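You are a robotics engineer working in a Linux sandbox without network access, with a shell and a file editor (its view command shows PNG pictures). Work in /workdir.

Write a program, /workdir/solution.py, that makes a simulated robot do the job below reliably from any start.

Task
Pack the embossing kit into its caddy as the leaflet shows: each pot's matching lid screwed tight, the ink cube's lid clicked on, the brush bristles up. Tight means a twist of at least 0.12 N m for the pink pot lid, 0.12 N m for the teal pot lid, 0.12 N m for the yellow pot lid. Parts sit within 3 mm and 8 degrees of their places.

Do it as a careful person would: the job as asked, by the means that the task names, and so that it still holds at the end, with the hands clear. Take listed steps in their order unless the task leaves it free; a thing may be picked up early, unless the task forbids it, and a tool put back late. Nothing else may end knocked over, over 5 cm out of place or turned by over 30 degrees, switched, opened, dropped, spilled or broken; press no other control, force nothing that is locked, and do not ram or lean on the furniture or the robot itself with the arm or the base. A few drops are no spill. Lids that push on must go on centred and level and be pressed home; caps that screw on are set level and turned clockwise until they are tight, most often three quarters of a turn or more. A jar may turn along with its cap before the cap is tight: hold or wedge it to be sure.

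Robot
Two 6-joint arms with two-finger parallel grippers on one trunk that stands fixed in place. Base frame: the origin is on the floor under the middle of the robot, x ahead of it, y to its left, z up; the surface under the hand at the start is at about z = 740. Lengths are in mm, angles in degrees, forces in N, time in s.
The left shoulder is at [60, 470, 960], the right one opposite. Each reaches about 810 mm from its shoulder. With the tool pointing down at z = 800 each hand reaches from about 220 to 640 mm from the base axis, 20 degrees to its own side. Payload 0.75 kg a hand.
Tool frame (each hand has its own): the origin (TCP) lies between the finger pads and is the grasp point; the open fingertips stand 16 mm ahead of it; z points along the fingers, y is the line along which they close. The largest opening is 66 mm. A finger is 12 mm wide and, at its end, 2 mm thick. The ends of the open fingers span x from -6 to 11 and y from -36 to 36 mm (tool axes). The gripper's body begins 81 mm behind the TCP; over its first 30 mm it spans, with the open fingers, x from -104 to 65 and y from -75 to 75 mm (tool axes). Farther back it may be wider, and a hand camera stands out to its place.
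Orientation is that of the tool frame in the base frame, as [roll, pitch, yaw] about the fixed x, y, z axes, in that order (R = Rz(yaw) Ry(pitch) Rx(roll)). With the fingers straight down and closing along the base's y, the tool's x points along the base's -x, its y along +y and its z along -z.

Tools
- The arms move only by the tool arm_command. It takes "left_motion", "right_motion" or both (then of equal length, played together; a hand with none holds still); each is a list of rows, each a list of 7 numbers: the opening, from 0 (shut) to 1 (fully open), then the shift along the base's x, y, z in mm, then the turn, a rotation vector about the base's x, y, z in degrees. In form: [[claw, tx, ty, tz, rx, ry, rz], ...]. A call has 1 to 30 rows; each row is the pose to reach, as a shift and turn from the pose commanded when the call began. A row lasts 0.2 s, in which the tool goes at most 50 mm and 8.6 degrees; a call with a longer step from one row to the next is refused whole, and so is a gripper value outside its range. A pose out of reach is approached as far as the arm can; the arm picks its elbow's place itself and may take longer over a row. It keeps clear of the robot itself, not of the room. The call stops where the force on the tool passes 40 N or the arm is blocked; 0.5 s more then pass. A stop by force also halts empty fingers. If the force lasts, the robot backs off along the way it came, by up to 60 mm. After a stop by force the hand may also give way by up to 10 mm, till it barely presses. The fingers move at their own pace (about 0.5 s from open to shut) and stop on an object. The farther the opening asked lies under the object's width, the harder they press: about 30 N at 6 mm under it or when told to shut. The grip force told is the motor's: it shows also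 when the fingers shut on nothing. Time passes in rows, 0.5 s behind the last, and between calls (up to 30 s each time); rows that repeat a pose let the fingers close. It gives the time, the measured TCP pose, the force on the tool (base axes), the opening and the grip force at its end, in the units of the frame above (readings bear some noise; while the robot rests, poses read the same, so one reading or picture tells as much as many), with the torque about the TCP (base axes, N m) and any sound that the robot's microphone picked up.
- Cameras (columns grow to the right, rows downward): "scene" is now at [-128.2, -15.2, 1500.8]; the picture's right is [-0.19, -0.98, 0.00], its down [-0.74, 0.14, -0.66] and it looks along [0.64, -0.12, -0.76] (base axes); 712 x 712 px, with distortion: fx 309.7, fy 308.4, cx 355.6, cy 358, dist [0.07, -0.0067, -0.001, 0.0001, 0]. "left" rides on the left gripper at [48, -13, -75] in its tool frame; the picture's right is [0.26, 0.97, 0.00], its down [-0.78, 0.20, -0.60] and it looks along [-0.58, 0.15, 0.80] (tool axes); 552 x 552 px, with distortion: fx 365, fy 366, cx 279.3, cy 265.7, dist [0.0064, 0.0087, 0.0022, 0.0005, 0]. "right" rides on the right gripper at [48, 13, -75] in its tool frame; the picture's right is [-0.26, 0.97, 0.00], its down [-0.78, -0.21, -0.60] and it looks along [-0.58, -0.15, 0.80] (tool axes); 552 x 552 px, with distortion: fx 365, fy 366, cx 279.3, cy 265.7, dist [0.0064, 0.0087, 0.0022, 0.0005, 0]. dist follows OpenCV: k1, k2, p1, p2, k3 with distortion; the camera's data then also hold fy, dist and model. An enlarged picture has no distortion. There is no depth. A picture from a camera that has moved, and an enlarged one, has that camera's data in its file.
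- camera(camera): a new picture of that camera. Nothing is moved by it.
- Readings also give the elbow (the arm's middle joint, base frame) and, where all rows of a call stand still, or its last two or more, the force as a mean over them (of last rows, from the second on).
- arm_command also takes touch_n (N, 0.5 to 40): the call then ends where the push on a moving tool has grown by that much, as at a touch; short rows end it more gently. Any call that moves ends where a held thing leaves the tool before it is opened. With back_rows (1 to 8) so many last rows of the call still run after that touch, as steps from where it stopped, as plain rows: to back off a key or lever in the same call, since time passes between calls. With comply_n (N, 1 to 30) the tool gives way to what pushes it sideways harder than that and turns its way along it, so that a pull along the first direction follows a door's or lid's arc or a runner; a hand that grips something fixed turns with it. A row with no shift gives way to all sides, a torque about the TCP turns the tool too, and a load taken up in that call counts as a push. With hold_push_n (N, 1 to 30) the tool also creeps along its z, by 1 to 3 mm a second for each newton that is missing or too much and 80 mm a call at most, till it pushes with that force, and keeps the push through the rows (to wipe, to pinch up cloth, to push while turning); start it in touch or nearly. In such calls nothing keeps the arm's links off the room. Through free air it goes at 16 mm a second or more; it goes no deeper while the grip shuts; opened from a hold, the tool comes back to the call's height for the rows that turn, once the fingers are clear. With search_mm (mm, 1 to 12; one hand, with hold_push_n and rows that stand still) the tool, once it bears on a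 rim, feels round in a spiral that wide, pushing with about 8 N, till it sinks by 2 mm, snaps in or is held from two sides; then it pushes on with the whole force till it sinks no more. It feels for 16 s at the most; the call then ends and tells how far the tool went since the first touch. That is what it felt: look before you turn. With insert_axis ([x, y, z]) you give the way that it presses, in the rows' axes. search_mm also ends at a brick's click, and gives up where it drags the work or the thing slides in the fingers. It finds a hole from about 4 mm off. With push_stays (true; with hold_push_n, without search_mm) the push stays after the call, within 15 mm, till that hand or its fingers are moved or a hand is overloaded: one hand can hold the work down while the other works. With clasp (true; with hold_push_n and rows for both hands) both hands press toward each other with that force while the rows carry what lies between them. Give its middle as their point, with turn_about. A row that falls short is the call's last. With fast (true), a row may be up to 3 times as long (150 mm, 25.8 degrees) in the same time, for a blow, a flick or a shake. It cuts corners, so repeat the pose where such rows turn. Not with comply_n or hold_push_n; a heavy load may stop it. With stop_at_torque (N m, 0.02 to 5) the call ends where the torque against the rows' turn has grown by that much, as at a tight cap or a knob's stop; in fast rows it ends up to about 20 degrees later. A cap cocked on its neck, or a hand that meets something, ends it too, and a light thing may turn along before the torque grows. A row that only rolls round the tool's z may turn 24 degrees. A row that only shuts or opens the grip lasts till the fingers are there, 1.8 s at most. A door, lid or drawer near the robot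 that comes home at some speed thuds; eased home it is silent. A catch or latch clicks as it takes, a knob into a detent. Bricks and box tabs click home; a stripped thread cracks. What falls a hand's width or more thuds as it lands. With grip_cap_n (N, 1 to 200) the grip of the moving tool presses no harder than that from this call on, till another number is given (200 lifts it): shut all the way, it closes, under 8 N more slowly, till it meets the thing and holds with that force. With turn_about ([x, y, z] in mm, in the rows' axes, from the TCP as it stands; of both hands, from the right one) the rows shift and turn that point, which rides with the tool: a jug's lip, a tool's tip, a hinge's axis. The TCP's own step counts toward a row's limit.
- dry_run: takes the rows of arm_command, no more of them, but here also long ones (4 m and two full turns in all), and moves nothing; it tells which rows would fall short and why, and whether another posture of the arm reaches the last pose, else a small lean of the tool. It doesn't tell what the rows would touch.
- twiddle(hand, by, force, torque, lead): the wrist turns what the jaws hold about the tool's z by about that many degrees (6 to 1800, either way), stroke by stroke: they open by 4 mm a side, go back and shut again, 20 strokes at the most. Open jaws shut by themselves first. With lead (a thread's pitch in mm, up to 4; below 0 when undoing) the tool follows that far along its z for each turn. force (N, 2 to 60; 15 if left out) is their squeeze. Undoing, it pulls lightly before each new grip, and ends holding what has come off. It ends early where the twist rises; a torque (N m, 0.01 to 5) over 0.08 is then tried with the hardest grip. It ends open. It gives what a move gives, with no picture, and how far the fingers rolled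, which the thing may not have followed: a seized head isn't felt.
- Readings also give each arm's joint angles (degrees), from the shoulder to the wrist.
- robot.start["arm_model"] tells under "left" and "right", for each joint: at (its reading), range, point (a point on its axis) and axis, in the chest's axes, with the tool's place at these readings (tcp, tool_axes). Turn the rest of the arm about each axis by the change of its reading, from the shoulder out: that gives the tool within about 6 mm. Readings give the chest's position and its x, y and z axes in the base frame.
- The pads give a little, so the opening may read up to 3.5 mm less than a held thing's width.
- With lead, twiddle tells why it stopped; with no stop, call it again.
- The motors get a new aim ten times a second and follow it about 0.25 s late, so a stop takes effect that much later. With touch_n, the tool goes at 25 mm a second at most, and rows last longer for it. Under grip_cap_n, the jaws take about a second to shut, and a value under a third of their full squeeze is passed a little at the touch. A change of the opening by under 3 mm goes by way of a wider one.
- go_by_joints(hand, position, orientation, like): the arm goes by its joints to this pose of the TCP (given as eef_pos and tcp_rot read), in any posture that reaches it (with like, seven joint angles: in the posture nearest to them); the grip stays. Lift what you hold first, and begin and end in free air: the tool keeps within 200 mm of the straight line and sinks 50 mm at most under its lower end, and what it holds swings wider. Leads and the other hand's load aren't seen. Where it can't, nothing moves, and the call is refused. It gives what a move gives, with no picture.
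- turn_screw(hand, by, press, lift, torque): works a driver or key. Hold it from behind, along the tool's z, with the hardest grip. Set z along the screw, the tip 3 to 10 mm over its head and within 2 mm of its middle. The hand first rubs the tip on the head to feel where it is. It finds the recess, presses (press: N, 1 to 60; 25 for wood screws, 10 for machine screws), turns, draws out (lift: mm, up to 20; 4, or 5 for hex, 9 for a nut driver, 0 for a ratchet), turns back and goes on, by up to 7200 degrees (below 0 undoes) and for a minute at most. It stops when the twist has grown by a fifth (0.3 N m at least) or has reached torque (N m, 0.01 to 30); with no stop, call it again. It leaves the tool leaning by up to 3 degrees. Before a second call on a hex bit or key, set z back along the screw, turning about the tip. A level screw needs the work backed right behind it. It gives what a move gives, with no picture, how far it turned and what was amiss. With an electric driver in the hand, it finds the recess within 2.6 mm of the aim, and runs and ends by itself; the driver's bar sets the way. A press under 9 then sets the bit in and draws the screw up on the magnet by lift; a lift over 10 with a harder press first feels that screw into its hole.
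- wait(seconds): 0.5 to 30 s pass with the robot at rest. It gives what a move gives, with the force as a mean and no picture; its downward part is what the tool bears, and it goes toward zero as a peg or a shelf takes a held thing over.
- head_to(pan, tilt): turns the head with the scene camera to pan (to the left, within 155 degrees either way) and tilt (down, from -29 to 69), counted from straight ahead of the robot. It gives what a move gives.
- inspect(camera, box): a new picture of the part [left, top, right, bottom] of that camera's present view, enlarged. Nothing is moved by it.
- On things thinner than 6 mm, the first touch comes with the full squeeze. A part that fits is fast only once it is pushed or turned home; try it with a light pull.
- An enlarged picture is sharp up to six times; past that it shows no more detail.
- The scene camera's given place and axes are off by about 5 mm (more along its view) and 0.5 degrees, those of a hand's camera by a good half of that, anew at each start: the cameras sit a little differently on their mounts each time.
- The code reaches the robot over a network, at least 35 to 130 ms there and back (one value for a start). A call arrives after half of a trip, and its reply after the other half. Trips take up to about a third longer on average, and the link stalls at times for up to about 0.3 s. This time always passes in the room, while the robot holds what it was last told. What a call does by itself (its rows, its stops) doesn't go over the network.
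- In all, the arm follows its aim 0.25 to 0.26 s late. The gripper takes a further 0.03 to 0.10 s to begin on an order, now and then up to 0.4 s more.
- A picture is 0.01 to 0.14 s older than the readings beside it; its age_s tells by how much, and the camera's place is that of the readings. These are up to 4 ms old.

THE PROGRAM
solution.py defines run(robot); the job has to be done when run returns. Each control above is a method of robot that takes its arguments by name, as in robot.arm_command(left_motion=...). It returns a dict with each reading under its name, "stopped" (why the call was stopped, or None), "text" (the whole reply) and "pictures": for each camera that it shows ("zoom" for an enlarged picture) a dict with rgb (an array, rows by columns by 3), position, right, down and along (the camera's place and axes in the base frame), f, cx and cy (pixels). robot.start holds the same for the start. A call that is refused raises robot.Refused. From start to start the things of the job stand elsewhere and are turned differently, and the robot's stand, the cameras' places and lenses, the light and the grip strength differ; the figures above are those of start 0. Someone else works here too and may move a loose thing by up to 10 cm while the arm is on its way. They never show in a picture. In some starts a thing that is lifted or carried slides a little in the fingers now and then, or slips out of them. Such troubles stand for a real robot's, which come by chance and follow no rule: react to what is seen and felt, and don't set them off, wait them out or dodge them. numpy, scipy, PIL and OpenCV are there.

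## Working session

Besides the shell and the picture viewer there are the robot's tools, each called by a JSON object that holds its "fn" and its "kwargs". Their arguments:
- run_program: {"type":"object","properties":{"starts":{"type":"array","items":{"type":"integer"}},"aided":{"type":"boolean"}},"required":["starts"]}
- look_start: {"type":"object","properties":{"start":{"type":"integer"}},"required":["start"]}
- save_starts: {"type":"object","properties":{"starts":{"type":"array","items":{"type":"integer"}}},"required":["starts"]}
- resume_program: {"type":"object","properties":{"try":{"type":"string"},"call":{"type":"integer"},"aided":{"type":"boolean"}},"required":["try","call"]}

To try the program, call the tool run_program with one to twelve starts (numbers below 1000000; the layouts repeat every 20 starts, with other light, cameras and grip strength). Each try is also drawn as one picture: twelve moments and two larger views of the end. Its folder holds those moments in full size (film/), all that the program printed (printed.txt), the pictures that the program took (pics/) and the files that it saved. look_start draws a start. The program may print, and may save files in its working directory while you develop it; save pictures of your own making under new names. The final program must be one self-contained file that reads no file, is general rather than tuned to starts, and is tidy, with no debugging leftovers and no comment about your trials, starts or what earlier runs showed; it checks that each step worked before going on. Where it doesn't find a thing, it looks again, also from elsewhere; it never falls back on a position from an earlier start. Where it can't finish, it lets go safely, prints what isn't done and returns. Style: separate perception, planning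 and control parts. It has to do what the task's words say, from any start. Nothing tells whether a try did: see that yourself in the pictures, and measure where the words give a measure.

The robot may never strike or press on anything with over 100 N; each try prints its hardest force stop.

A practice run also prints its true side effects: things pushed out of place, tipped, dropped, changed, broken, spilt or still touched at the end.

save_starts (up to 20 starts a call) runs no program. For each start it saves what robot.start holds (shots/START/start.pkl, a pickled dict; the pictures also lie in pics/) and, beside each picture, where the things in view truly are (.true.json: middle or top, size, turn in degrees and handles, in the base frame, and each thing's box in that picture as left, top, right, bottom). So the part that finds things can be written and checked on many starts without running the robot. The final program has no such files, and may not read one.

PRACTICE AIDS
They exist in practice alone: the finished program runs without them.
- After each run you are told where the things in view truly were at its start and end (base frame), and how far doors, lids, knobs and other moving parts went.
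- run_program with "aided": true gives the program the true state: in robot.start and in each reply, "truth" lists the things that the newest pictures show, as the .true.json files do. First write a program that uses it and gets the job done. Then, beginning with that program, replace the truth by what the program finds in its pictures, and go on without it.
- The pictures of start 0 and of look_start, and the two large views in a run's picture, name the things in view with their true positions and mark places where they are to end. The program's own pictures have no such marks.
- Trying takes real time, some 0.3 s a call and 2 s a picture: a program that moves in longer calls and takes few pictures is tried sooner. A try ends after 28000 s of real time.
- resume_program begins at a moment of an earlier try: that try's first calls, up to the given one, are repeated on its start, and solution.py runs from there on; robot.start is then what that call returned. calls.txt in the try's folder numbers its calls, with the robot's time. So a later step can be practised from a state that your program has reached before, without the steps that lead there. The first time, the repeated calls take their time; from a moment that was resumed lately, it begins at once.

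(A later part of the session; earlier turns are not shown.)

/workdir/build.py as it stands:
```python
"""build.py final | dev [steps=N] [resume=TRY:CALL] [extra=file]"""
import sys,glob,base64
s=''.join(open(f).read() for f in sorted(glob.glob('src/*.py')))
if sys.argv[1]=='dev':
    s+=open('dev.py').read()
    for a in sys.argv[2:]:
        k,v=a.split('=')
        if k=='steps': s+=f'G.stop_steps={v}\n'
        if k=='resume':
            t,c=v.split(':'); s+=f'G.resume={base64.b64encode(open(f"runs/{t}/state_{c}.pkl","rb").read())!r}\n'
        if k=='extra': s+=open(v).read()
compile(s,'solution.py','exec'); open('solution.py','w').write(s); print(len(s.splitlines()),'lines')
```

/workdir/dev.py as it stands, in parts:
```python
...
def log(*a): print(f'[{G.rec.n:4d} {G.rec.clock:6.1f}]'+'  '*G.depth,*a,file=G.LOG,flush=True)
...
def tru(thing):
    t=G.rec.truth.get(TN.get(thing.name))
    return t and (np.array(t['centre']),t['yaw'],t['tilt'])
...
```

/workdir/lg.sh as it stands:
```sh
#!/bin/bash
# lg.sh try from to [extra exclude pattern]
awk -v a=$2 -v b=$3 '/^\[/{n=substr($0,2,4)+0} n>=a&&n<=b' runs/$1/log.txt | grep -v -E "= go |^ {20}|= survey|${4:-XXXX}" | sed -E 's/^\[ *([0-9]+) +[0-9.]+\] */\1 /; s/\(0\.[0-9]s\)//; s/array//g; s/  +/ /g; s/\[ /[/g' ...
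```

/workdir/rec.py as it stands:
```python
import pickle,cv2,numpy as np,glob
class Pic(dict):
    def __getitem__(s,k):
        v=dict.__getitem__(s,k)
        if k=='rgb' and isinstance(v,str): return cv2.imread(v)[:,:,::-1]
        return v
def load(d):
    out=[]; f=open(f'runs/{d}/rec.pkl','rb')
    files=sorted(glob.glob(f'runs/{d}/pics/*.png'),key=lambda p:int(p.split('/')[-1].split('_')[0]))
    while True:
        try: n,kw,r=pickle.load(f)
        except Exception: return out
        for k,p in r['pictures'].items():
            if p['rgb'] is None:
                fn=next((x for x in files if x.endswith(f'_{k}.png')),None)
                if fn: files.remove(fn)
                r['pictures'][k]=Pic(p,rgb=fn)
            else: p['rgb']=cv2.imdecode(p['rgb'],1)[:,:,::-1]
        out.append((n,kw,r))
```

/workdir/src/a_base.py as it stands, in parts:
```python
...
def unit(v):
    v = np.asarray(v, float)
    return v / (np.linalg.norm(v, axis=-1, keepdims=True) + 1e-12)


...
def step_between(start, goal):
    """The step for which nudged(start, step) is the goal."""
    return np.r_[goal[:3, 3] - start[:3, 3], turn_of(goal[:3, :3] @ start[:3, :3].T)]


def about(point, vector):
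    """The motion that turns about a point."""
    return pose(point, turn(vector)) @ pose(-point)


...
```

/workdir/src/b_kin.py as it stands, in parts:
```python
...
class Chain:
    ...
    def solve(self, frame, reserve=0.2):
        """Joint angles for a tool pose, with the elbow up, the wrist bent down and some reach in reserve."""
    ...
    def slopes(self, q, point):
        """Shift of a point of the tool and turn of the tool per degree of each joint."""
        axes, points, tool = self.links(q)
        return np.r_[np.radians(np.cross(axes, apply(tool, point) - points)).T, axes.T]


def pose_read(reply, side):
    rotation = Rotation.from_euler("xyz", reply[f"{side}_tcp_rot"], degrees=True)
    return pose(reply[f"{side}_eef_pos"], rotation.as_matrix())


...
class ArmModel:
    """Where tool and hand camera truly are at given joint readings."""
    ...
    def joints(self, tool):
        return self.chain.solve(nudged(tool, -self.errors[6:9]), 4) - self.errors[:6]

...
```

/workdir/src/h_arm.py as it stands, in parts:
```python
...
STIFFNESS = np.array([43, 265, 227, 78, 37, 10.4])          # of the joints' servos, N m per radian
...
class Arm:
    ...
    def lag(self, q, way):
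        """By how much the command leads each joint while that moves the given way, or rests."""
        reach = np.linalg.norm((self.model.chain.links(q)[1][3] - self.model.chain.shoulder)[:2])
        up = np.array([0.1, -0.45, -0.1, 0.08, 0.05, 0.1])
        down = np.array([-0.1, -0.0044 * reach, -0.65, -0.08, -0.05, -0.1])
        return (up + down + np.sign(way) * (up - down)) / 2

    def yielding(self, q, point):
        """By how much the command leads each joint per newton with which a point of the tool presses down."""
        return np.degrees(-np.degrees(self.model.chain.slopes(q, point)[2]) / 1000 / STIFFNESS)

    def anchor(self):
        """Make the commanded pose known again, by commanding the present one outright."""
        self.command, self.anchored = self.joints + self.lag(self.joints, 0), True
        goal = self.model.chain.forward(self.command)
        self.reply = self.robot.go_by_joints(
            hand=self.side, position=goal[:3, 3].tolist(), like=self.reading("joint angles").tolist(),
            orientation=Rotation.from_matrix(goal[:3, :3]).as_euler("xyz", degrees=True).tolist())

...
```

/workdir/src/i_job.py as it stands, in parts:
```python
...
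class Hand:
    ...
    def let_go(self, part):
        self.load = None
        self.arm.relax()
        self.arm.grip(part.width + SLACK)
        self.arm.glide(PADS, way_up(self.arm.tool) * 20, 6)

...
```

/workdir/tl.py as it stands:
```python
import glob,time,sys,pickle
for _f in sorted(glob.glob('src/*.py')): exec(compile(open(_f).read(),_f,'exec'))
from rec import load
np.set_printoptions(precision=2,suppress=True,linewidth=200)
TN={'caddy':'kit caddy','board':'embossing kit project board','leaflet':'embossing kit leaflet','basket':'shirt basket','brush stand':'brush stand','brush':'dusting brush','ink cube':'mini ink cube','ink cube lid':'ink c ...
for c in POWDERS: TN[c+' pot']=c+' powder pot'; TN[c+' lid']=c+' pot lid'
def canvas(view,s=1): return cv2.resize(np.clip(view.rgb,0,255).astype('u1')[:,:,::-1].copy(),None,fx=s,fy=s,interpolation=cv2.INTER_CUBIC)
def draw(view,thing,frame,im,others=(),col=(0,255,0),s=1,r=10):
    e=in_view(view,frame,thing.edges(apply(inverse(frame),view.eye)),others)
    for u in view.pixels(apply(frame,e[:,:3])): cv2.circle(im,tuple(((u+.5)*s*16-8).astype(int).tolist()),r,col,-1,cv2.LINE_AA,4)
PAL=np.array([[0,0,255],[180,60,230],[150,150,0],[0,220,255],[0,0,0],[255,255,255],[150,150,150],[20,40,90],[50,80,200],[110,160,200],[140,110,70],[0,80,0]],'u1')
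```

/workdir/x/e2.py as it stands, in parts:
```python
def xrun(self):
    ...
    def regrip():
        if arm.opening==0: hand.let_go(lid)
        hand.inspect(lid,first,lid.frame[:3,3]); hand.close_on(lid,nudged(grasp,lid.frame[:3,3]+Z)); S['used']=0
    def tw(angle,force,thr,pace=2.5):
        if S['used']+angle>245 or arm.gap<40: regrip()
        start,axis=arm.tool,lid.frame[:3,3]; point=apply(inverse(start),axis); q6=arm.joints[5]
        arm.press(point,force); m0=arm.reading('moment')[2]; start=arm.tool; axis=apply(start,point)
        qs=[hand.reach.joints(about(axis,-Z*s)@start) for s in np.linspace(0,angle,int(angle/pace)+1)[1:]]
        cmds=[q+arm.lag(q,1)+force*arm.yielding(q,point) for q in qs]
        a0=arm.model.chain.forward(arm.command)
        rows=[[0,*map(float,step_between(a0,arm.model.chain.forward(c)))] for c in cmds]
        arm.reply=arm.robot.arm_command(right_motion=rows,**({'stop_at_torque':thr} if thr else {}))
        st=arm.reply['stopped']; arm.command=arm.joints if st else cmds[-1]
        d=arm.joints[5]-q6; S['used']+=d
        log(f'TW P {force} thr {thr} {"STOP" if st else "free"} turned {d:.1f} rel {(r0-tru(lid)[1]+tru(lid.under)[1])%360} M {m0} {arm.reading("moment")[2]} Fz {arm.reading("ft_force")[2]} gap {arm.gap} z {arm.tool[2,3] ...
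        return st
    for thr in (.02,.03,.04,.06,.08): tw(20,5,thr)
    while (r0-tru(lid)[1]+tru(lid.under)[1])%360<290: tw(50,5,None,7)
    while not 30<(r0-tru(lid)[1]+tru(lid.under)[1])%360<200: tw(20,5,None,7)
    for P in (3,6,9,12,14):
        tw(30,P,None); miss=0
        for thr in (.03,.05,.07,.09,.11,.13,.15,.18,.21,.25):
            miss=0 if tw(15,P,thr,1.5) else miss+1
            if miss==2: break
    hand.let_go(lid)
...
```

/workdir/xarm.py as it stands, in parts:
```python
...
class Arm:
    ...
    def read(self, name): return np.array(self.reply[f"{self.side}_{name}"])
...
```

```bash
cd /workdir && ./lg.sh 020_start13 0 999 | grep -E 'TW|Error|Trace' | cut -c1-140; grep '>>' runs/020_start13/log.txt | cut -c14-250 | sort | uniq -c | sort -rn | head -4
```

```text
20 TW P 5 thr 0.02 free turned 19.6 rel 17.0 M -0.04 0.03 Fz 8.8 gap 41.8 z 814.3 (([330., -80., 805.]), 35.0, 1)
22 TW P 5 thr 0.03 free turned 19.5 rel 35.0 M -0.04 0.08 Fz 5.4 gap 41.8 z 814.0 (([329., -80., 804.]), 16.0, 1)
24 TW P 5 thr 0.04 free turned 19.5 rel 54.0 M -0.01 0.02 Fz 9.7 gap 41.8 z 814.0 (([329., -80., 804.]), -4.0, 1)
26 TW P 5 thr 0.06 free turned 19.6 rel 72.0 M -0.01 0.1 Fz 5.9 gap 41.8 z 814.0 (([328., -81., 804.]), -23.0, 2)
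28 TW P 5 thr 0.08 free turned 19.5 rel 91.0 M -0.02 0.09 Fz 6.8 gap 41.8 z 813.6 (([327., -81., 804.]), -43.0, 2)
30 TW P 5 thr None free turned 48.0 rel 140.0 M -0.01 0.12 Fz 7.8 gap 41.8 z 813.4 (([327., -80., 804.]), -92.0, 2)
32 TW P 5 thr None free turned 47.4 rel 187.0 M 0.0 0.12 Fz 10.2 gap 41.8 z 810.7 (([328., -79., 803.]), -141.0, 1)
34 TW P 5 thr None free turned 47.6 rel 224.0 M 0.0 0.1 Fz 7.0 gap 40.9 z 804.2 (([328., -80., 803.]), -179.0, 0)
48 TW P 5 thr None free turned 49.4 rel 271.0 M -0.07 0.09 Fz 7.8 gap 41.6 z 812.8 (([328., -81., 802.]), 131.0, 1)
50 TW P 5 thr None free turned 49.4 rel 318.0 M -0.04 0.08 Fz 6.7 gap 41.6 z 812.7 (([327., -81., 802.]), 82.0, 1)
52 TW P 5 thr None free turned 19.6 rel 338.0 M 0.0 0.12 Fz 7.3 gap 41.6 z 812.7 (([327., -81., 802.]), 62.0, 2)
54 TW P 5 thr None free turned 19.2 rel 356.0 M 0.02 0.11 Fz 6.2 gap 41.7 z 812.7 (([327., -81., 802.]), 43.0, 2)
56 TW P 5 thr None free turned 19.2 rel 16.0 M 0.06 0.07 Fz 6.2 gap 41.7 z 812.5 (([327., -80., 802.]), 23.0, 2)
58 TW P 5 thr None free turned 19.0 rel 34.0 M 0.05 0.1 Fz 6.8 gap 41.7 z 812.3 (([327., -80., 802.]), 4.0, 2)
60 TW P 3 thr None free turned 28.7 rel 63.0 M 0.04 0.09 Fz 10.0 gap 41.7 z 812.0 (([327., -79., 801.]), -26.0, 2)
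62 TW P 3 thr 0.03 STOP turned 7.5 rel 69.0 M -0.01 -0.06 Fz 1.6 gap 41.7 z 811.9 (([328., -79., 801.]), -34.0, 2)
64 TW P 3 thr 0.05 STOP turned 9.6 rel 69.0 M -0.04 -0.02 Fz -0.1 gap 41.7 z 812.0 (([328., -79., 802.]), -43.0, 2)
66 TW P 3 thr 0.07 free turned 14.0 rel 69.0 M 0.01 0.09 Fz 4.3 gap 41.7 z 812.0 (([328., -79., 801.]), -57.0, 2)
81 Traceback (most recent call last):
      1  >> ['stopped in row 9 (right hand): the torque grew by the amount asked; the commanded pose is now the measured one']
      1  >> ['stopped in row 6 (right hand): the torque grew by the amount asked; the commanded pose is now the measured one']
```

```bash
cd /workdir && ./lg.sh 020_start13 66 81 | head -12; cat > qs.py <<'EOF'
"""qs.py try from to [base try]: commanded and measured joints per call"""
exec(open('replay.py').read())
d=sys.argv[1]; a,b=int(sys.argv[2]),int(sys.argv[3])
calls=load(d); st=load(sys.argv[4])[0][2] if len(sys.argv)>4 else calls[0][2]
last={}
for i,(n,k,r) in enumerate(calls):
    if n!='arm_command' or not a<=i<=b: continue
    side='left' if 'left_motion' in k else 'right'; m=ArmModel(st,side); p=pose_read(r,side); q=m.chain.solve(p)
    print(i,side[0],len(k[side+'_motion']),np.array(k[side+'_motion'][-1]).round(1),'q',q,'d',step_between(last.get(side,p),p).round(1),r[side+'_ft_force'],r[side+'_finger_gap']); last[side]=p
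EOF
OMP_NUM_THREADS=1 python qs.py 020_start13 68 81 019_start13
```

```text
66 TW P 3 thr 0.07 free turned 14.0 rel 69.0 M 0.01 0.09 Fz 4.3 gap 41.7 z 812.0 (([328., -79., 801.]), -57.0, 2)
69 = let_go true (([328., -80., 801.]), -57.0, 0) in caddy [-70.01 31.67 41. ] 
72 = measure pink lid sup 0.95 like 0.96 shown 0.97 doubt 0.00 at [331.1 -79.3 802.2] lean 1.6 ERR [-1.6 1.2 1.5] tilt 0 
81 !! home_in the right hand does not get to its place
81 Traceback (most recent call last):
 File "solution.py", line 1804, in run
 G.job.run()
 ~~~~~~~~~^^
 File "solution.py", line 1837, in xrun
 miss=0 if tw(15,P,thr,1.5) else miss+1
 ~~^^^^^^^^^^^^^^
 File "solution.py", line 1819, in tw
68 r 5 [0.8 0.  0.  0.  0.  0.  0. ] q [ 55.37  36.22  84.91  -1.47  61.19 114.24] d [0. 0. 0. 0. 0. 0.] [2.8, 2.2, -4.4] 55.8
69 r 5 [ 0.8  2.5  1.1 27.5  1.3 -1.4 -0.1] q [ 55.44  33.52  84.58  -1.76  62.81 114.46] d [ 1.9  2.  24.   1.  -1.  -0.1] [-0.2, -2.6, -7.0] 55.8
70 r 30 [  0.8  -2.5   2.7  19.4  -5.7  -0.1 151.5] q [ 55.58  32.77  80.95  -1.38  68.44 -36.98] d [ -0.2   3.5  23.5  -1.1   5.8 151.2] [1.7, 0.9, -5.1] 55.8
71 r 23 [ 0.8 -2.4 -0.7  7.9 -4.3  0.4 86.2] q [  56.87   32.32   80.32   -3.91   69.81 -121.04] d [-2.2  1.3  7.3 -2.4  3.4 86.1] [6.7, 9.8, -2.7] 55.8
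73 r 7 [  0.8  -4.4  -4.7 -47.1  -1.1   2.2  -0. ] q [  56.66   34.29   82.51   -2.68   65.69 -121.96] d [ -3.1  -0.2 -27.4   0.6   1.1   0.4] [1.9, 3.4, 5.3] 55.8
74 r 2 [ 0.8  2.2  2.7 20.8 -2.  -0.6 -0.3] q [  56.9    34.42   79.79   -3.8    70.55 -121.06] d [ 0.9 -2.3 12.5 -2.5  0.2 -0.4] [-8.2, -12.9, -1.3] 55.8
75 r 2 [ 0.8 -1.9  1.3 12.4 -1.4  1.  -0.5] q [  57.22   34.4    77.14   -3.88   74.77 -120.46] d [-1.8  1.2 13.5 -1.4  0.6 -0.5] [-8.5, -13.4, -1.6] 55.8
76 r 2 [ 0.8  2.1 -1.3 13.9 -2.  -0.5  0.2] q [  57.48   34.46   73.91   -5.11   79.17 -120.1 ] d [ 2.9  0.3 16.2 -1.7 -0.5 -0. ] [-8.3, -15.8, -2.3] 55.8
77 r 2 [ 0.8 -2.3  1.3 16.2 -1.3  0.9 -0.1] q [  57.74   34.59   70.68   -5.1    83.97 -120.25] d [-2.   0.5 15.9 -1.5  0.8  0. ] [-9.2, -15.6, -3.3] 55.8
78 r 2 [ 0.8  2.1 -1.4 16.3 -1.9 -0.5 -0.5] q [  57.9    34.62   67.57   -6.21   88.46 -119.76] d [ 1.8 -2.1 16.8 -1.8 -0.4 -0.5] [-9.2, -16.8, -3.3] 55.8
79 r 2 [ 0.8 -2.5  1.2 16.2 -0.7  0.9 -0.2] q [  58.12   34.87   64.12   -6.19   92.57 -119.77] d [-1.2  1.8 16.1 -0.8  0.4 -0.2] [-9.3, -14.8, -2.9] 55.8
80 r 2 [ 0.8  2.  -1.4 16.8 -1.6 -0.5  0. ] q [  58.28   35.34   60.32   -6.88   97.   -120.25] d [ 0.9 -0.3 16.6 -1.3  0.   0.2] [-11.0, -17.7, -4.4] 55.8
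81 r 2 [ 0.8 -2.2  1.  16.3 -0.8  0.7 -0.7] q [  58.48   36.14   55.97   -6.86  101.49 -120.09] d [-1.2  1.9 16.1 -0.8  0.4 -0.5] [-10.7, -18.6, -6.2] 55.8
```

```bash
cd /workdir && OMP_NUM_THREADS=1 python qs.py 020_start13 57 68 019_start13; grep "= go" runs/020_start13/log.txt | cut -c1-140
```

```text
57 r 4 [ 0.   0.1 -0.6 -0.3 -0.1 -0.1  0.6] q [56.31 36.45 84.49 -3.43 61.61 35.49] d [0. 0. 0. 0. 0. 0.] [-5.5, -9.3, 7.3] 41.7
58 r 2 [  0.    0.1  -0.5  -0.    0.4  -0.9 -20.2] q [56.04 36.52 84.39 -2.9  61.83 54.28] d [  0.3  -0.7  -0.2   0.4  -0.7 -19.3] [-1.7, -5.8, 6.8] 41.7
59 r 4 [ 0.   0.9  0.8  2.1  0.2 -0.1  0.7] q [55.99 36.56 84.34 -2.79 61.91 54.48] d [ 0.  -0.1 -0.1 -0.   0.1 -0.3] [-4.9, -8.3, 4.2] 41.7
60 r 12 [  0.   -0.4  -1.   -0.2   0.7  -1.1 -30.2] q [55.52 36.56 84.39 -1.71 61.99 83.  ] d [  0.1  -0.9  -0.3   0.4  -0.9 -29.5] [6.9, 8.0, 10.0] 41.7
61 r 4 [ 0.   0.5  0.  -0.2 -0.1  0.4  0.4] q [55.5  36.55 84.4  -1.59 62.   83.11] d [-0.2  0.   0.   0.   0.1 -0.2] [-2.9, -5.9, 4.8] 41.7
62 r 10 [  0.   -0.6  -0.5  -0.1   0.4  -0.5 -15.2] q [55.35 36.6  84.35 -1.25 62.06 90.5 ] d [ 0.1 -0.1 -0.2  0.  -0.1 -7.7] [-0.7, -0.6, 1.6] 41.7
63 r 4 [ 0.  -1.   0.5  0.8  0.1  0.  -0. ] q [55.4  36.59 84.35 -1.37 62.07 90.5 ] d [ 0.   0.   0.1 -0.1 -0.1  0.1] [1.6, 1.4, -0.3] 41.7
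64 r 10 [  0.   -0.4  -0.5   0.    0.2  -0.7 -14.9] q [ 55.39  36.48  84.55  -1.42  61.82 100.13] d [ 0.1 -0.2  0.  -0.  -0.6 -9.6] [-4.5, -6.6, -0.1] 41.7
65 r 4 [ 0.  -1.   0.5  0.8  0.1  0.  -0. ] q [55.37 36.46 84.53 -1.29 61.93 99.94] d [-0.3 -0.1  0.2 -0.   0.1  0.1] [-4.0, -6.5, -1.0] 41.7
66 r 10 [  0.   -0.8  -0.6   0.1   0.3  -0.5 -14.9] q [ 55.38  36.21  85.03  -1.23  61.3  114.13] d [ -0.4   0.   -0.2   0.2  -0.9 -14.2] [8.3, 9.7, 4.3] 41.7
67 r 2 [ 0.   4.2  4.5 11.4  1.1 -1.2  0.8] q [ 55.41  36.2   85.03  -1.38  61.26 114.23] d [ 0.3  0.   0.1 -0.  -0.1  0. ] [1.7, 2.8, -4.8] 41.7
68 r 5 [0.8 0.  0.  0.  0.  0.  0. ] q [ 55.37  36.22  84.91  -1.47  61.19 114.24] d [ 1.   0.5  0.4  0.1 -0.2  0. ] [2.8, 2.2, -4.4] 55.8
[   1  402.2]   = go right q [  0. -30. 126.   0.  84.   0.] miss [ 0.6   0.39 -0.23 -0.2   0.03  0.52] (0.0s)
[   6  412.8]   = go right q [  56.   32.   83.   -3.   67. -122.] miss [-0.02 -0.35  0.42 -0.25 -0.36 -0.13] (0.0s)
[   8  414.9]     = go right q [  56.   34.   85.   -3.   62. -122.] miss [ 0.16 -0.35 -0.07 -0.15 -0.1   0.18] (0.0s)
[  39  476.4]   = go right q [  56.   31.   83.   -3.   67. -122.] miss [ 0.21  0.18 -0.14 -0.41 -0.41  0.47] (0.1s)
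[  41  478.5]     = go right q [  56.   34.   86.   -3.   62. -122.] miss [ 0.02 -0.54  0.57  0.01 -0.46 -0.2 ] (0.0s)
[  71  535.8]   = go right q [  56.   31.   84.   -3.   66. -122.] miss [ 0.55  0.97 -3.51 -1.22  3.32  0.88] (0.0s)
[  73  537.9]     = go right q [  57.   34.   86.   -3.   62. -122.] miss [ 0.16  0.42 -3.35 -0.    3.75 -0.21] (0.0s)
```

```bash
cd /workdir && python - <<'EOF'
s=open('x/e2.py').read()
s=s.replace("        return st\n","        if st: arm.anchor()\n        return st\n").replace("    for thr in (.02,.03,.04,.06,.08): tw(20,5,thr)\n","").replace("<290: tw(50,5,None,7)","<290: tw(60,5,.04,7)").replace("tw(20,5,None,7)","tw(20,12,.04,7)").replace("(.03,.05,.07,.09,.11,.13,.15,.18,.21,.25)","(.05,.08,.10,.12,.14,.16,.18,.21,.25)")
open('x/e2.py','w').write(s)
EOF
python build.py dev resume=019_start13:202 extra=x/e2.py
```

```text
1840 lines
```

{"fn": "resume_program", "kwargs": {"try": "019_start13", "call": 202, "aided": true}}

```text
start 13: the program ran to its end; ended at 696 s after 165 calls; force stops 0; side effects: none; picture: runs/021_start13/film.png
truly, at the start (base frame, mm): kit caddy middle [392.0, -27.0, 760.0], turned 63.0 degrees; pink powder pot middle [340.0, 238.0, 773.0], turned 127.0 degrees; teal powder pot middle [540.0, 236.0, 773.0], turned -179.0 degrees; yellow powder pot middle [556.0, 323.0, 773.0], turned 79.0 degrees; mini ink cube middle [329.0, 176.0, 763.0], turned 87.0 degrees; dusting brush middle [455.0, -347.0, 803.0], turned 90.0 degrees; pink pot lid middle [540.0, -58.0, 755.0], turned 98.0 degrees; teal pot lid middle [599.0, -298.0, 753.0], turned 22.0 degrees; yellow pot lid middle [322.0, -259.0, 755.0], turned 35.0 degrees; ink cube lid middle [450.0, -261.0, 755.0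], turned -169.0 degrees; embossing kit project board middle [438.0, -32.0, 744.0], turned -90.0 degrees; brush stand middle [455.0, -347.0, 760.0], turned -90.0 degrees
truly, at the end (base frame, mm): kit caddy middle [385.0, -35.0, 760.0], turned 62.0 degrees; pink powder pot middle [324.0, -83.0, 780.0], turned -151.0 degrees; teal powder pot middle [358.0, -20.0, 780.0], turned 150.0 degrees; yellow powder pot middle [391.0, 42.0, 780.0], turned 37.0 degrees; mini ink cube middle [329.0, 176.0, 763.0], turned 87.0 degrees; dusting brush middle [455.0, -347.0, 803.0], turned 90.0 degrees; pink pot lid middle [324.0, -83.0, 801.0], turned 34.0 degrees; teal pot lid middle [599.0, -298.0, 753.0], turned 22.0 degrees; yellow pot lid middle [321.0, -260.0, 755.0], turned 35.0 degrees; ink cube lid middle [449.0, -261.0, 755.0], turned -169.0 degrees; embossing kit project board middle [438.0, -32.0, 744.0], turned -90.0 degrees; brush stand middle [455.0, -347.0, 760.0], turned -90.0 degrees; embossing kit leaflet middle [757.0, 59.0, 873.0], turned -80.0 degrees
calls 165 clock 696.0 cpu 3
```

```bash
cd /workdir && ./lg.sh 021_start13 0 999 | grep -E 'TW|Error|Trace' | cut -c1-140
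```

```text
19 TW P 5 thr 0.04 free turned 58.7 rel 57.0 M -0.03 0.07 Fz 5.6 gap 42.0 z 814.6 (([329., -80., 804.]), -4.0, 1)
21 TW P 5 thr 0.04 free turned 58.1 rel 116.0 M -0.08 0.06 Fz 7.7 gap 42.0 z 814.0 (([328., -80., 804.]), -64.0, 1)
23 TW P 5 thr 0.04 free turned 58.6 rel 173.0 M -0.02 0.03 Fz 11.3 gap 41.6 z 813.0 (([329., -79., 803.]), -123.0, 1)
25 TW P 5 thr 0.04 free turned 59.2 rel 232.0 M 0.02 0.04 Fz 11.8 gap 41.6 z 812.3 (([329., -79., 802.]), 177.0, 0)
41 TW P 5 thr 0.04 free turned 58.8 rel 287.0 M -0.04 0.09 Fz 8.5 gap 41.6 z 814.1 (([328., -80., 802.]), 117.0, 1)
43 TW P 5 thr 0.04 free turned 58.3 rel 346.0 M -0.05 0.1 Fz 5.0 gap 41.6 z 813.4 (([327., -80., 802.]), 58.0, 1)
45 TW P 12 thr 0.04 free turned 19.2 rel 4.0 M -0.02 0.1 Fz 14.3 gap 41.6 z 813.2 (([328., -80., 801.]), 39.0, 1)
47 TW P 12 thr 0.04 free turned 19.0 rel 23.0 M -0.02 0.1 Fz 13.0 gap 41.6 z 812.6 (([328., -80., 801.]), 20.0, 1)
49 TW P 12 thr 0.04 free turned 18.7 rel 43.0 M 0.0 0.1 Fz 14.8 gap 41.6 z 812.5 (([328., -80., 801.]), 0.0, 1)
51 TW P 3 thr None free turned 28.4 rel 70.0 M -0.03 0.14 Fz 11.4 gap 41.6 z 812.1 (([328., -79., 801.]), -29.0, 1)
53 TW P 3 thr 0.05 STOP turned 1.0 rel 70.0 M -0.01 0.02 Fz -0.4 gap 41.6 z 812.3 (([328., -79., 801.]), -30.0, 1)
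56 TW P 3 thr 0.08 STOP turned 4.3 rel 70.0 M -0.04 -0.07 Fz 2.8 gap 41.6 z 812.2 (([328., -79., 801.]), -34.0, 1)
59 TW P 3 thr 0.1 STOP turned 4.5 rel 72.0 M -0.02 -0.08 Fz 4.4 gap 41.6 z 812.1 (([328., -79., 801.]), -39.0, 1)
62 TW P 3 thr 0.12 STOP turned 6.0 rel 73.0 M -0.02 -0.01 Fz 3.9 gap 41.6 z 812.1 (([328., -78., 801.]), -45.0, 1)
65 TW P 3 thr 0.14 STOP turned 8.8 rel 76.0 M -0.01 -0.1 Fz 2.0 gap 41.6 z 812.0 (([328., -78., 801.]), -54.0, 1)
68 TW P 3 thr 0.16 free turned 14.0 rel 77.0 M -0.03 0.1 Fz 10.1 gap 41.6 z 811.7 (([328., -78., 801.]), -68.0, 1)
87 TW P 3 thr 0.18 free turned 14.1 rel 77.0 M -0.01 0.08 Fz 7.2 gap 42.0 z 811.8 (([328., -80., 801.]), -82.0, 1)
89 TW P 6 thr None free turned 29.0 rel 76.0 M 0.02 0.1 Fz 7.0 gap 41.8 z 811.9 (([327., -80., 801.]), -111.0, 0)
91 TW P 6 thr 0.05 STOP turned 3.4 rel 77.0 M 0.01 -0.01 Fz 0.2 gap 41.8 z 811.7 (([327., -80., 801.]), -115.0, 0)
94 TW P 6 thr 0.08 free turned 14.3 rel 76.0 M 0.05 0.1 Fz 12.4 gap 41.8 z 811.4 (([327., -80., 801.]), -129.0, 0)
96 TW P 6 thr 0.1 free turned 14.3 rel 77.0 M 0.03 0.17 Fz 10.2 gap 41.8 z 811.5 (([327., -80., 801.]), -144.0, 0)
98 TW P 9 thr None free turned 29.4 rel 77.0 M -0.05 0.2 Fz 12.6 gap 41.8 z 811.0 (([327., -80., 801.]), -173.0, 0)
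100 TW P 9 thr 0.05 STOP turned 1.4 rel 76.0 M 0.03 0.03 Fz -0.3 gap 41.8 z 811.0 (([326., -80., 801.]), -174.0, 0)
103 TW P 9 thr 0.08 free turned 14.2 rel 77.0 M -0.03 0.16 Fz 13.5 gap 41.8 z 810.4 (([326., -80., 801.]), 172.0, 0)
105 TW P 9 thr 0.1 free turned 14.6 rel 77.0 M -0.01 0.11 Fz 12.7 gap 41.8 z 809.5 (([326., -80., 801.]), 159.0, 0)
107 TW P 12 thr None free turned 29.8 rel 76.0 M -0.07 0.07 Fz 10.4 gap 40.5 z 801.7 (([327., -81., 801.]), 143.0, 0)
109 TW P 12 thr 0.05 STOP turned 3.0 rel 77.0 M 0.0 -0.16 Fz 3.9 gap 39.1 z 800.8 (([327., -81., 801.]), 139.0, 0)
126 TW P 12 thr 0.08 STOP turned 3.6 rel 76.0 M 0.03 -0.03 Fz 1.3 gap 41.9 z 813.7 (([326., -81., 801.]), 136.0, 0)
129 TW P 12 thr 0.1 STOP turned 7.7 rel 77.0 M 0.03 0.0 Fz 1.3 gap 41.9 z 813.5 (([326., -81., 801.]), 128.0, 0)
132 TW P 12 thr 0.12 free turned 13.9 rel 77.0 M -0.02 0.19 Fz 12.4 gap 41.9 z 812.8 (([326., -82., 801.]), 115.0, 0)
134 TW P 12 thr 0.14 free turned 14.2 rel 78.0 M 0.02 0.2 Fz 13.7 gap 41.6 z 812.5 (([326., -82., 801.]), 101.0, 1)
136 TW P 14 thr None free turned 29.2 rel 80.0 M -0.07 0.13 Fz 12.2 gap 41.9 z 808.9 (([325., -82., 801.]), 74.0, 1)
138 TW P 14 thr 0.05 STOP turned 3.4 rel 79.0 M -0.04 -0.01 Fz -0.3 gap 41.9 z 806.5 (([325., -82., 801.]), 73.0, 0)
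141 TW P 14 thr 0.08 STOP turned 13.2 rel 79.0 M -0.03 -0.02 Fz -0.4 gap 39.7 z 800.9 (([324., -83., 801.]), 68.0, 0)
157 TW P 14 thr 0.1 STOP turned 5.7 rel 80.0 M -0.08 0.0 Fz 0.7 gap 41.1 z 812.3 (([324., -82., 801.]), 62.0, 0)
160 TW P 14 thr 0.12 free turned 14.2 rel 80.0 M -0.02 0.08 Fz 14.8 gap 41.1 z 812.1 (([324., -83., 801.]), 48.0, 0)
162 TW P 14 thr 0.14 free turned 14.4 rel 80.0 M -0.04 0.11 Fz 14.6 gap 41.1 z 812.1 (([324., -83., 801.]), 34.0, 0)
```

```bash
cd /workdir && OMP_NUM_THREADS=1 python - <<'EOF'
from rec import load
c=load('021_start13')
keys=set()
for n,k,r in c:
    for t in r.get('truth',[]): keys|=set(t)
print(keys, c[-1][2].keys())
print([t for t in c[-3][2]['truth'] if 'pink' in t['name']])
print(c[-2][2]['text'])
EOF
cat runs/019_start13/printed.txt | tail -5; ls runs/019_start13/film
```

```text
{'tilt', 'name', 'yaw', 'centre', 'foot_top_z', 'size'} dict_keys(['stopped', 'text', 'clock', 'left_eef_pos', 'left_tcp_rot', 'left_ft_force', 'left_moment', 'left_finger_gap', 'left_gripper_force', 'left_joint angles', 'left_elbow', 'right_eef_pos', 'right_tcp_rot', 'right_ft_force', 'right_moment', 'right_finger_gap', 'right_gripper_force', 'right_joint angles', 'right_elbow', "right joints allow a turn about the tool's z of", 'chest position', 'chest axes', 'head pan, tilt', 'truth', 'pictures'])
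[{'name': 'pink powder pot', 'centre': [324.0, -83.0, 780.0], 'size': [40.0, 40.0, 48.0], 'yaw': -151.0, 'tilt': 0, 'foot_top_z': [756.0, 804.0]}, {'name': 'pink pot lid', 'centre': [324.0, -83.0, 801.0], 'size': [43.0, 43.0, 12.0], 'yaw': 34.0, 'tilt': 0, 'foot_top_z': [795.0, 807.0]}]
clock: 694.4
left_eef_pos: [258.4, 470.8, 1021.6]
left_tcp_rot: [179.9, 0.3, -179.9]
left_ft_force: [0.8, 0.0, 0.1]
left_mean force: [0.17, 0.04, 0.06]
left_moment: [0.03, 0.0, -0.02]
left_finger_gap: 65.7
left_gripper_force: 0.1
left_joint angles: [-0.1, -30.6, 0.0, 125.8, -0.1, 84.6, -0.1]
left_elbow: [-41.7, 470.8, 1251.2]
right_eef_pos: [323.6, -81.5, 812.1]
right_tcp_rot: [178.2, -2.6, -35.0]
right_ft_force: [-0.2, 1.9, -0.6]
right_mean force: [-0.08, 0.51, -0.2]
right_moment: [-0.2, 0.14, -0.03]
right_finger_gap: 56.1
right_gripper_force: 0.0
right_joint angles: [56.9, 35.2, 0.0, 86.9, -2.9, 59.8, -86.6]
right_elbow: [180.4, -286.1, 1169.3]
right joints allow a turn about the tool's z of: [260.0, -80.0]
chest position: [0.0, -0.0, 959.9]
chest axes: [[1.0, 0.0, 0.0], [0.0, 1.0, 0.0], [0.0, 0.0, 1.0]]
head pan, tilt: [0.0, 44.0]
Setback: the yellow lid is askew
Setback: the yellow lid is askew
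Setback: the hand has no room at the ink cube lid
Not done: ink cube lid, brush.
calls 647 clock 1270.3 cpu 58
00_0s.png
01_62s.png
02_107s.png
03_142s.png
04_208s.png
05_299s.png
06_417s.png
07_575s.png
08_792s.png
09_926s.png
10_1084s.png
11_1270s.png
```

View /workdir/runs/019_start13/film.png

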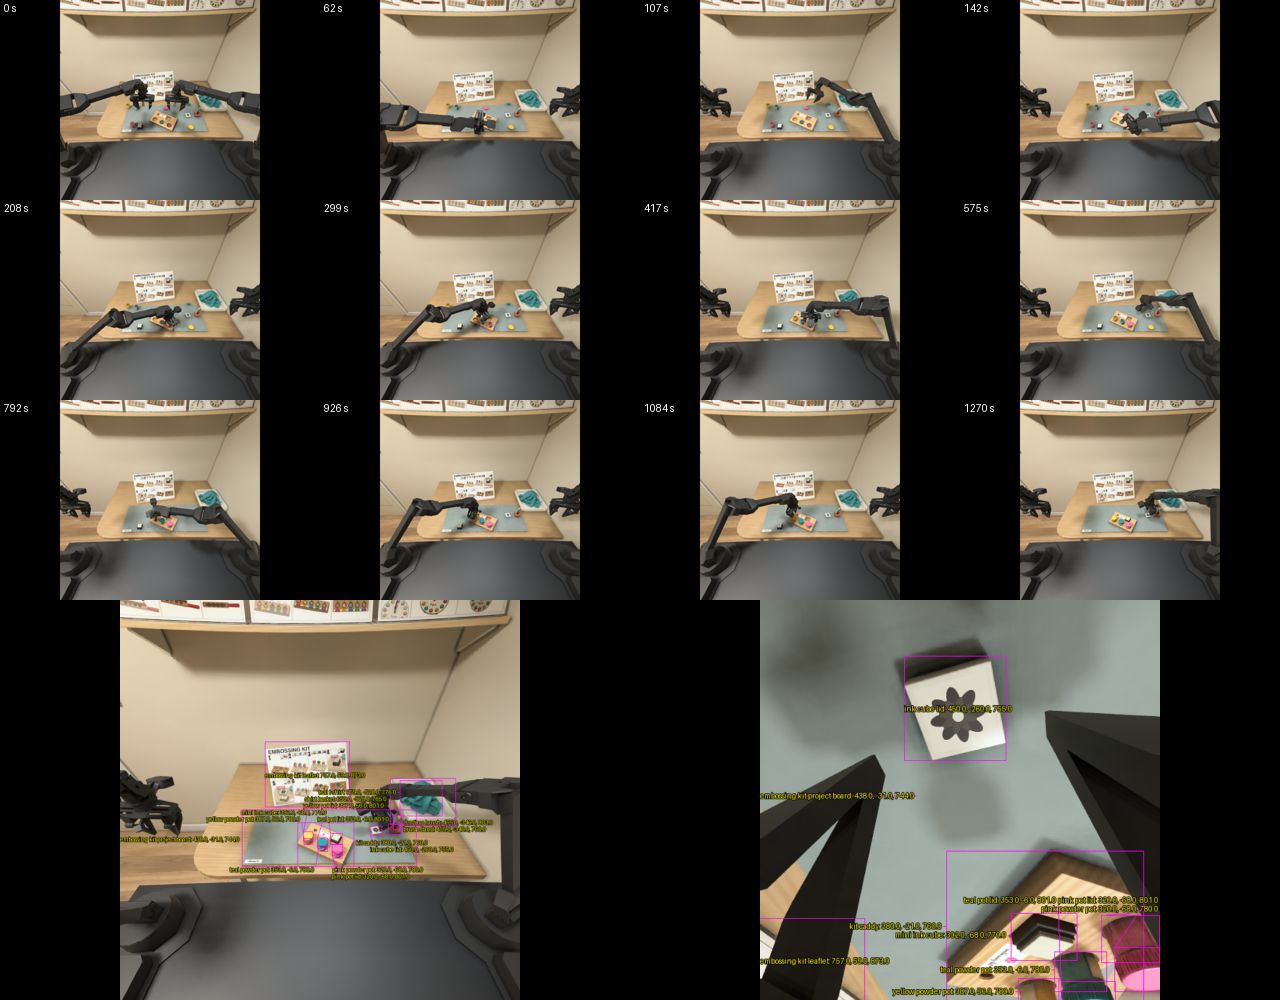

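```bash
cd /workdir
python - <<'EOF'
s=open('x/e2.py').read()
s=s.replace("def tw(angle,force,thr,pace=2.5):","def tw(angle,force,thr,pace=2.5,F=0,tilt=0):")
s=s.replace("""        qs=[hand.reach.joints(about(axis,-Z*s)@start) for s in np.linspace(0,angle,int(angle/pace)+1)[1:]]
        cmds=[q+arm.lag(q,1)+force*arm.yielding(q,point) for q in qs]
""","""        rad=unit((axis-arm.model.chain.shoulder)*[1,1,0])
        t0=np.degrees(np.arcsin(start[2,1]))
        ss=np.r_[np.zeros(4 if F or tilt else 0),np.linspace(0,angle,int(angle/pace)+1)[1:]]; ks=np.minimum((np.arange(len(ss))+1)/3,1)
        qs=[hand.reach.joints(about(axis,-Z*s)@start@about(point+Z*38,X*k*(t0-tilt)*(tilt!=0))) for s,k in zip(ss,ks)]
        cmds=[q+arm.lag(q,1)+force*arm.yielding(q,point)+k*F*np.degrees(np.degrees(rad@arm.model.chain.slopes(q,point)[:3])/1000/STIFFNESS) for q,k in zip(qs,ks)]
""")
s=s.replace("log(f'TW P {force} thr","log(f'TW P {force} F {F} T {tilt} q6 {arm.joints[5]:.0f} thr").replace("{tru(lid)}')","{tru(lid)} {tru(w.caddy)[0][:2]}')")
i=s.index("    for P in (3,6"); j=s.index("    hand.let_go(lid)\nJob")
s=s[:i]+"""    tw(40,5,None)
    for P,F in ((9,5),(9,-5),(9,9),(9,-9),(5,-6),(5,6)):
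        regrip()
        for k in range(5):
            if tw(40,P,.15,2.5,F): tw(25,1,None,6)
    for T in (4,8,11):
        regrip()
        for k in range(2): tw(20,4,.15,2.5,0,T)
"""+s[j:]
open('x/e2.py','w').write(s)
EOF
python build.py dev resume=019_start13:202 extra=x/e2.py
```

```text
1846 lines
```

{"fn": "resume_program", "kwargs": {"try": "019_start13", "call": 202, "aided": true}}

```text
start 13: the program ran to its end; ended at 688 s after 137 calls; force stops 0; side effects: none; picture: runs/022_start13/film.png
truly, at the start (base frame, mm): kit caddy middle [392.0, -27.0, 760.0], turned 63.0 degrees; pink powder pot middle [340.0, 238.0, 773.0], turned 127.0 degrees; teal powder pot middle [540.0, 236.0, 773.0], turned -179.0 degrees; yellow powder pot middle [556.0, 323.0, 773.0], turned 79.0 degrees; mini ink cube middle [329.0, 176.0, 763.0], turned 87.0 degrees; dusting brush middle [455.0, -347.0, 803.0], turned 90.0 degrees; pink pot lid middle [540.0, -58.0, 755.0], turned 98.0 degrees; teal pot lid middle [599.0, -298.0, 753.0], turned 22.0 degrees; yellow pot lid middle [322.0, -259.0, 755.0], turned 35.0 degrees; ink cube lid middle [450.0, -261.0, 755.0], turned -169.0 degrees; embossing kit project board middle [438.0, -32.0, 744.0], turned -90.0 degrees; brush stand middle [455.0, -347.0, 760.0], turned -90.0 degrees
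truly, at the end (base frame, mm): kit caddy middle [409.0, -12.0, 760.0], turned 60.0 degrees; pink powder pot middle [348.0, -57.0, 780.0], turned -18.0 degrees; teal powder pot middle [382.0, 3.0, 780.0], turned 147.0 degrees; yellow powder pot middle [418.0, 64.0, 780.0], turned 35.0 degrees; mini ink cube middle [329.0, 176.0, 763.0], turned 87.0 degrees; dusting brush middle [455.0, -346.0, 803.0], turned 90.0 degrees; pink pot lid middle [348.0, -57.0, 801.0], turned 169.0 degrees; teal pot lid middle [599.0, -297.0, 753.0], turned 21.0 degrees; yellow pot lid middle [322.0, -259.0, 755.0], turned 35.0 degrees; ink cube lid middle [450.0, -260.0, 755.0], turned -169.0 degrees; embossing kit project board middle [439.0, -31.0, 744.0], turned -90.0 degrees; brush stand middle [455.0, -346.0, 760.0], turned -90.0 degrees
solution.py", line 1804, in run
    G.job.run()
    ~~~~~~~~~^^
  File "solution.py", line 1839, in xrun
    regrip()
    ~~~~~~^^
  File "solution.py", line 1817, in regrip
    hand.inspect(lid,first,lid.frame[:3,3]); hand.close_on(lid,nudged(grasp,lid.frame[:3,3]+Z)); S['used']=0
    ~~~~~~~~~~~~^^^^^^^^^^^^^^^^^^^^^^^^^^^
  File "solution.py", line 1454, in inspect
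    self.camera.measure(thing, self.load)
    ~~~~~~~~~~~~~~~~~~~^^^^^^^^^^^^^^^^^^
  File "solution.py", line 1747, in g
    try: r=f(self,*a,**k)
           ~^^^^^^^^^^^^^
  File "solution.py", line 997, in measure
    raise Setback(f"the {thing.name} is not where it was")
<run_path>.Setback: the pink lid is not where it was

calls 137 clock 687.9 cpu 3
```

```bash
cd /workdir; ./lg.sh 022_start13 45 999 | grep -E 'TW|Error|Trace|!!' | grep -v "P 1 F" | sed 's/thr 0.15//; s/[(),]//g; s/\. / /g'| cut -c1-150
```

```text
45 TW P 12 F 0 T 0 q6 34 thr 0.04 free turned 19.0 rel 24.0 M -0.01 0.11 Fz 14.9 gap 42.0 z 812.1 [328 -79 801.] 20.0 1 [388 -31.]
47 TW P 12 F 0 T 0 q6 53 thr 0.04 free turned 18.6 rel 43.0 M -0.03 0.1 Fz 19.9 gap 41.9 z 811.1 [328 -79 801.] 1.0 0 [388 -31.]
49 TW P 5 F 0 T 0 q6 91 thr None free turned 38.2 rel 77.0 M -0.03 0.14 Fz 12.5 gap 41.8 z 810.6 [328 -78 801.] -38.0 1 [388 -31.]
65 TW P 9 F 5 T 0 q6 -81  free turned 39.0 rel 77.0 M -0.04 0.05 Fz 10.1 gap 42.2 z 812.1 [331 -74 801.] -77.0 0 [391 -28.]
67 TW P 9 F 5 T 0 q6 -42  free turned 39.3 rel 77.0 M -0.07 0.11 Fz 9.9 gap 42.0 z 811.4 [333 -71 801.] -116.0 0 [393 -25.]
69 TW P 9 F 5 T 0 q6 -3  free turned 39.2 rel 77.0 M 0.0 0.19 Fz 10.4 gap 42.0 z 810.2 [335 -69 801.] -152.0 1 [394 -23.]
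71 TW P 9 F 5 T 0 q6 36  free turned 38.5 rel 77.0 M -0.04 0.2 Fz 10.3 gap 40.6 z 806.5 [334 -68 801.] 179.0 1 [395 -22.]
73 TW P 9 F 5 T 0 q6 74  free turned 38.5 rel 77.0 M -0.03 0.14 Fz 9.8 gap 40.6 z 801.6 [336 -65 801.] 144.0 1 [397 -19.]
88 TW P 9 F -5 T 0 q6 -120  STOP turned 0.4 rel 77.0 M -0.02 -0.02 Fz 1.4 gap 41.9 z 811.5 [334 -66 801.] 143.0 0 [396 -20.]
93 TW P 9 F -5 T 0 q6 -96  STOP turned 0.2 rel 77.0 M -0.01 -0.06 Fz 4.3 gap 41.9 z 811.2 [333 -68 801.] 118.0 0 [395 -22.]
98 TW P 9 F -5 T 0 q6 -72  STOP turned 0.1 rel 77.0 M -0.01 -0.03 Fz 2.8 gap 41.9 z 811.1 [330 -70 801.] 94.0 0 [392 -24.]
103 TW P 9 F -5 T 0 q6 -48  STOP turned 0.1 rel 76.0 M -0.03 -0.05 Fz 3.1 gap 42.1 z 810.6 [327 -73 801.] 70.0 0 [389 -27.]
108 TW P 9 F -5 T 0 q6 15  free turned 38.9 rel 77.0 M -0.06 0.17 Fz 9.0 gap 40.7 z 803.5 [321 -76 801.] 18.0 0 [384 -31.]
123 TW P 9 F 9 T 0 q6 -82  free turned 38.7 rel 77.0 M 0.03 0.1 Fz 7.8 gap 41.7 z 812.0 [326 -70 801.] -24.0 1 [389 -25.]
125 TW P 9 F 9 T 0 q6 -41  free turned 41.0 rel 77.0 M 0.0 -0.02 Fz 8.2 gap 41.8 z 811.1 [331 -63 801.] -65.0 1 [393 -19.]
127 TW P 9 F 9 T 0 q6 1  free turned 42.5 rel 77.0 M 0.01 0.05 Fz 4.8 gap 41.8 z 811.1 [337 -58 801.] -106.0 2 [399 -13.]
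129 TW P 9 F 9 T 0 q6 45  free turned 43.3 rel 77.0 M -0.01 0.08 Fz 4.5 gap 41.4 z 810.7 [344 -57 802.] -147.0 3 [404 -11.]
131 TW P 9 F 9 T 0 q6 86  free turned 41.7 rel 77.0 M 0.0 0.13 Fz 4.3 gap 40.9 z 809.6 [348 -59 802.] 170.0 4 [409 -11.]
137 !! measure the pink lid is not where it was
137 Traceback most recent call last:
```

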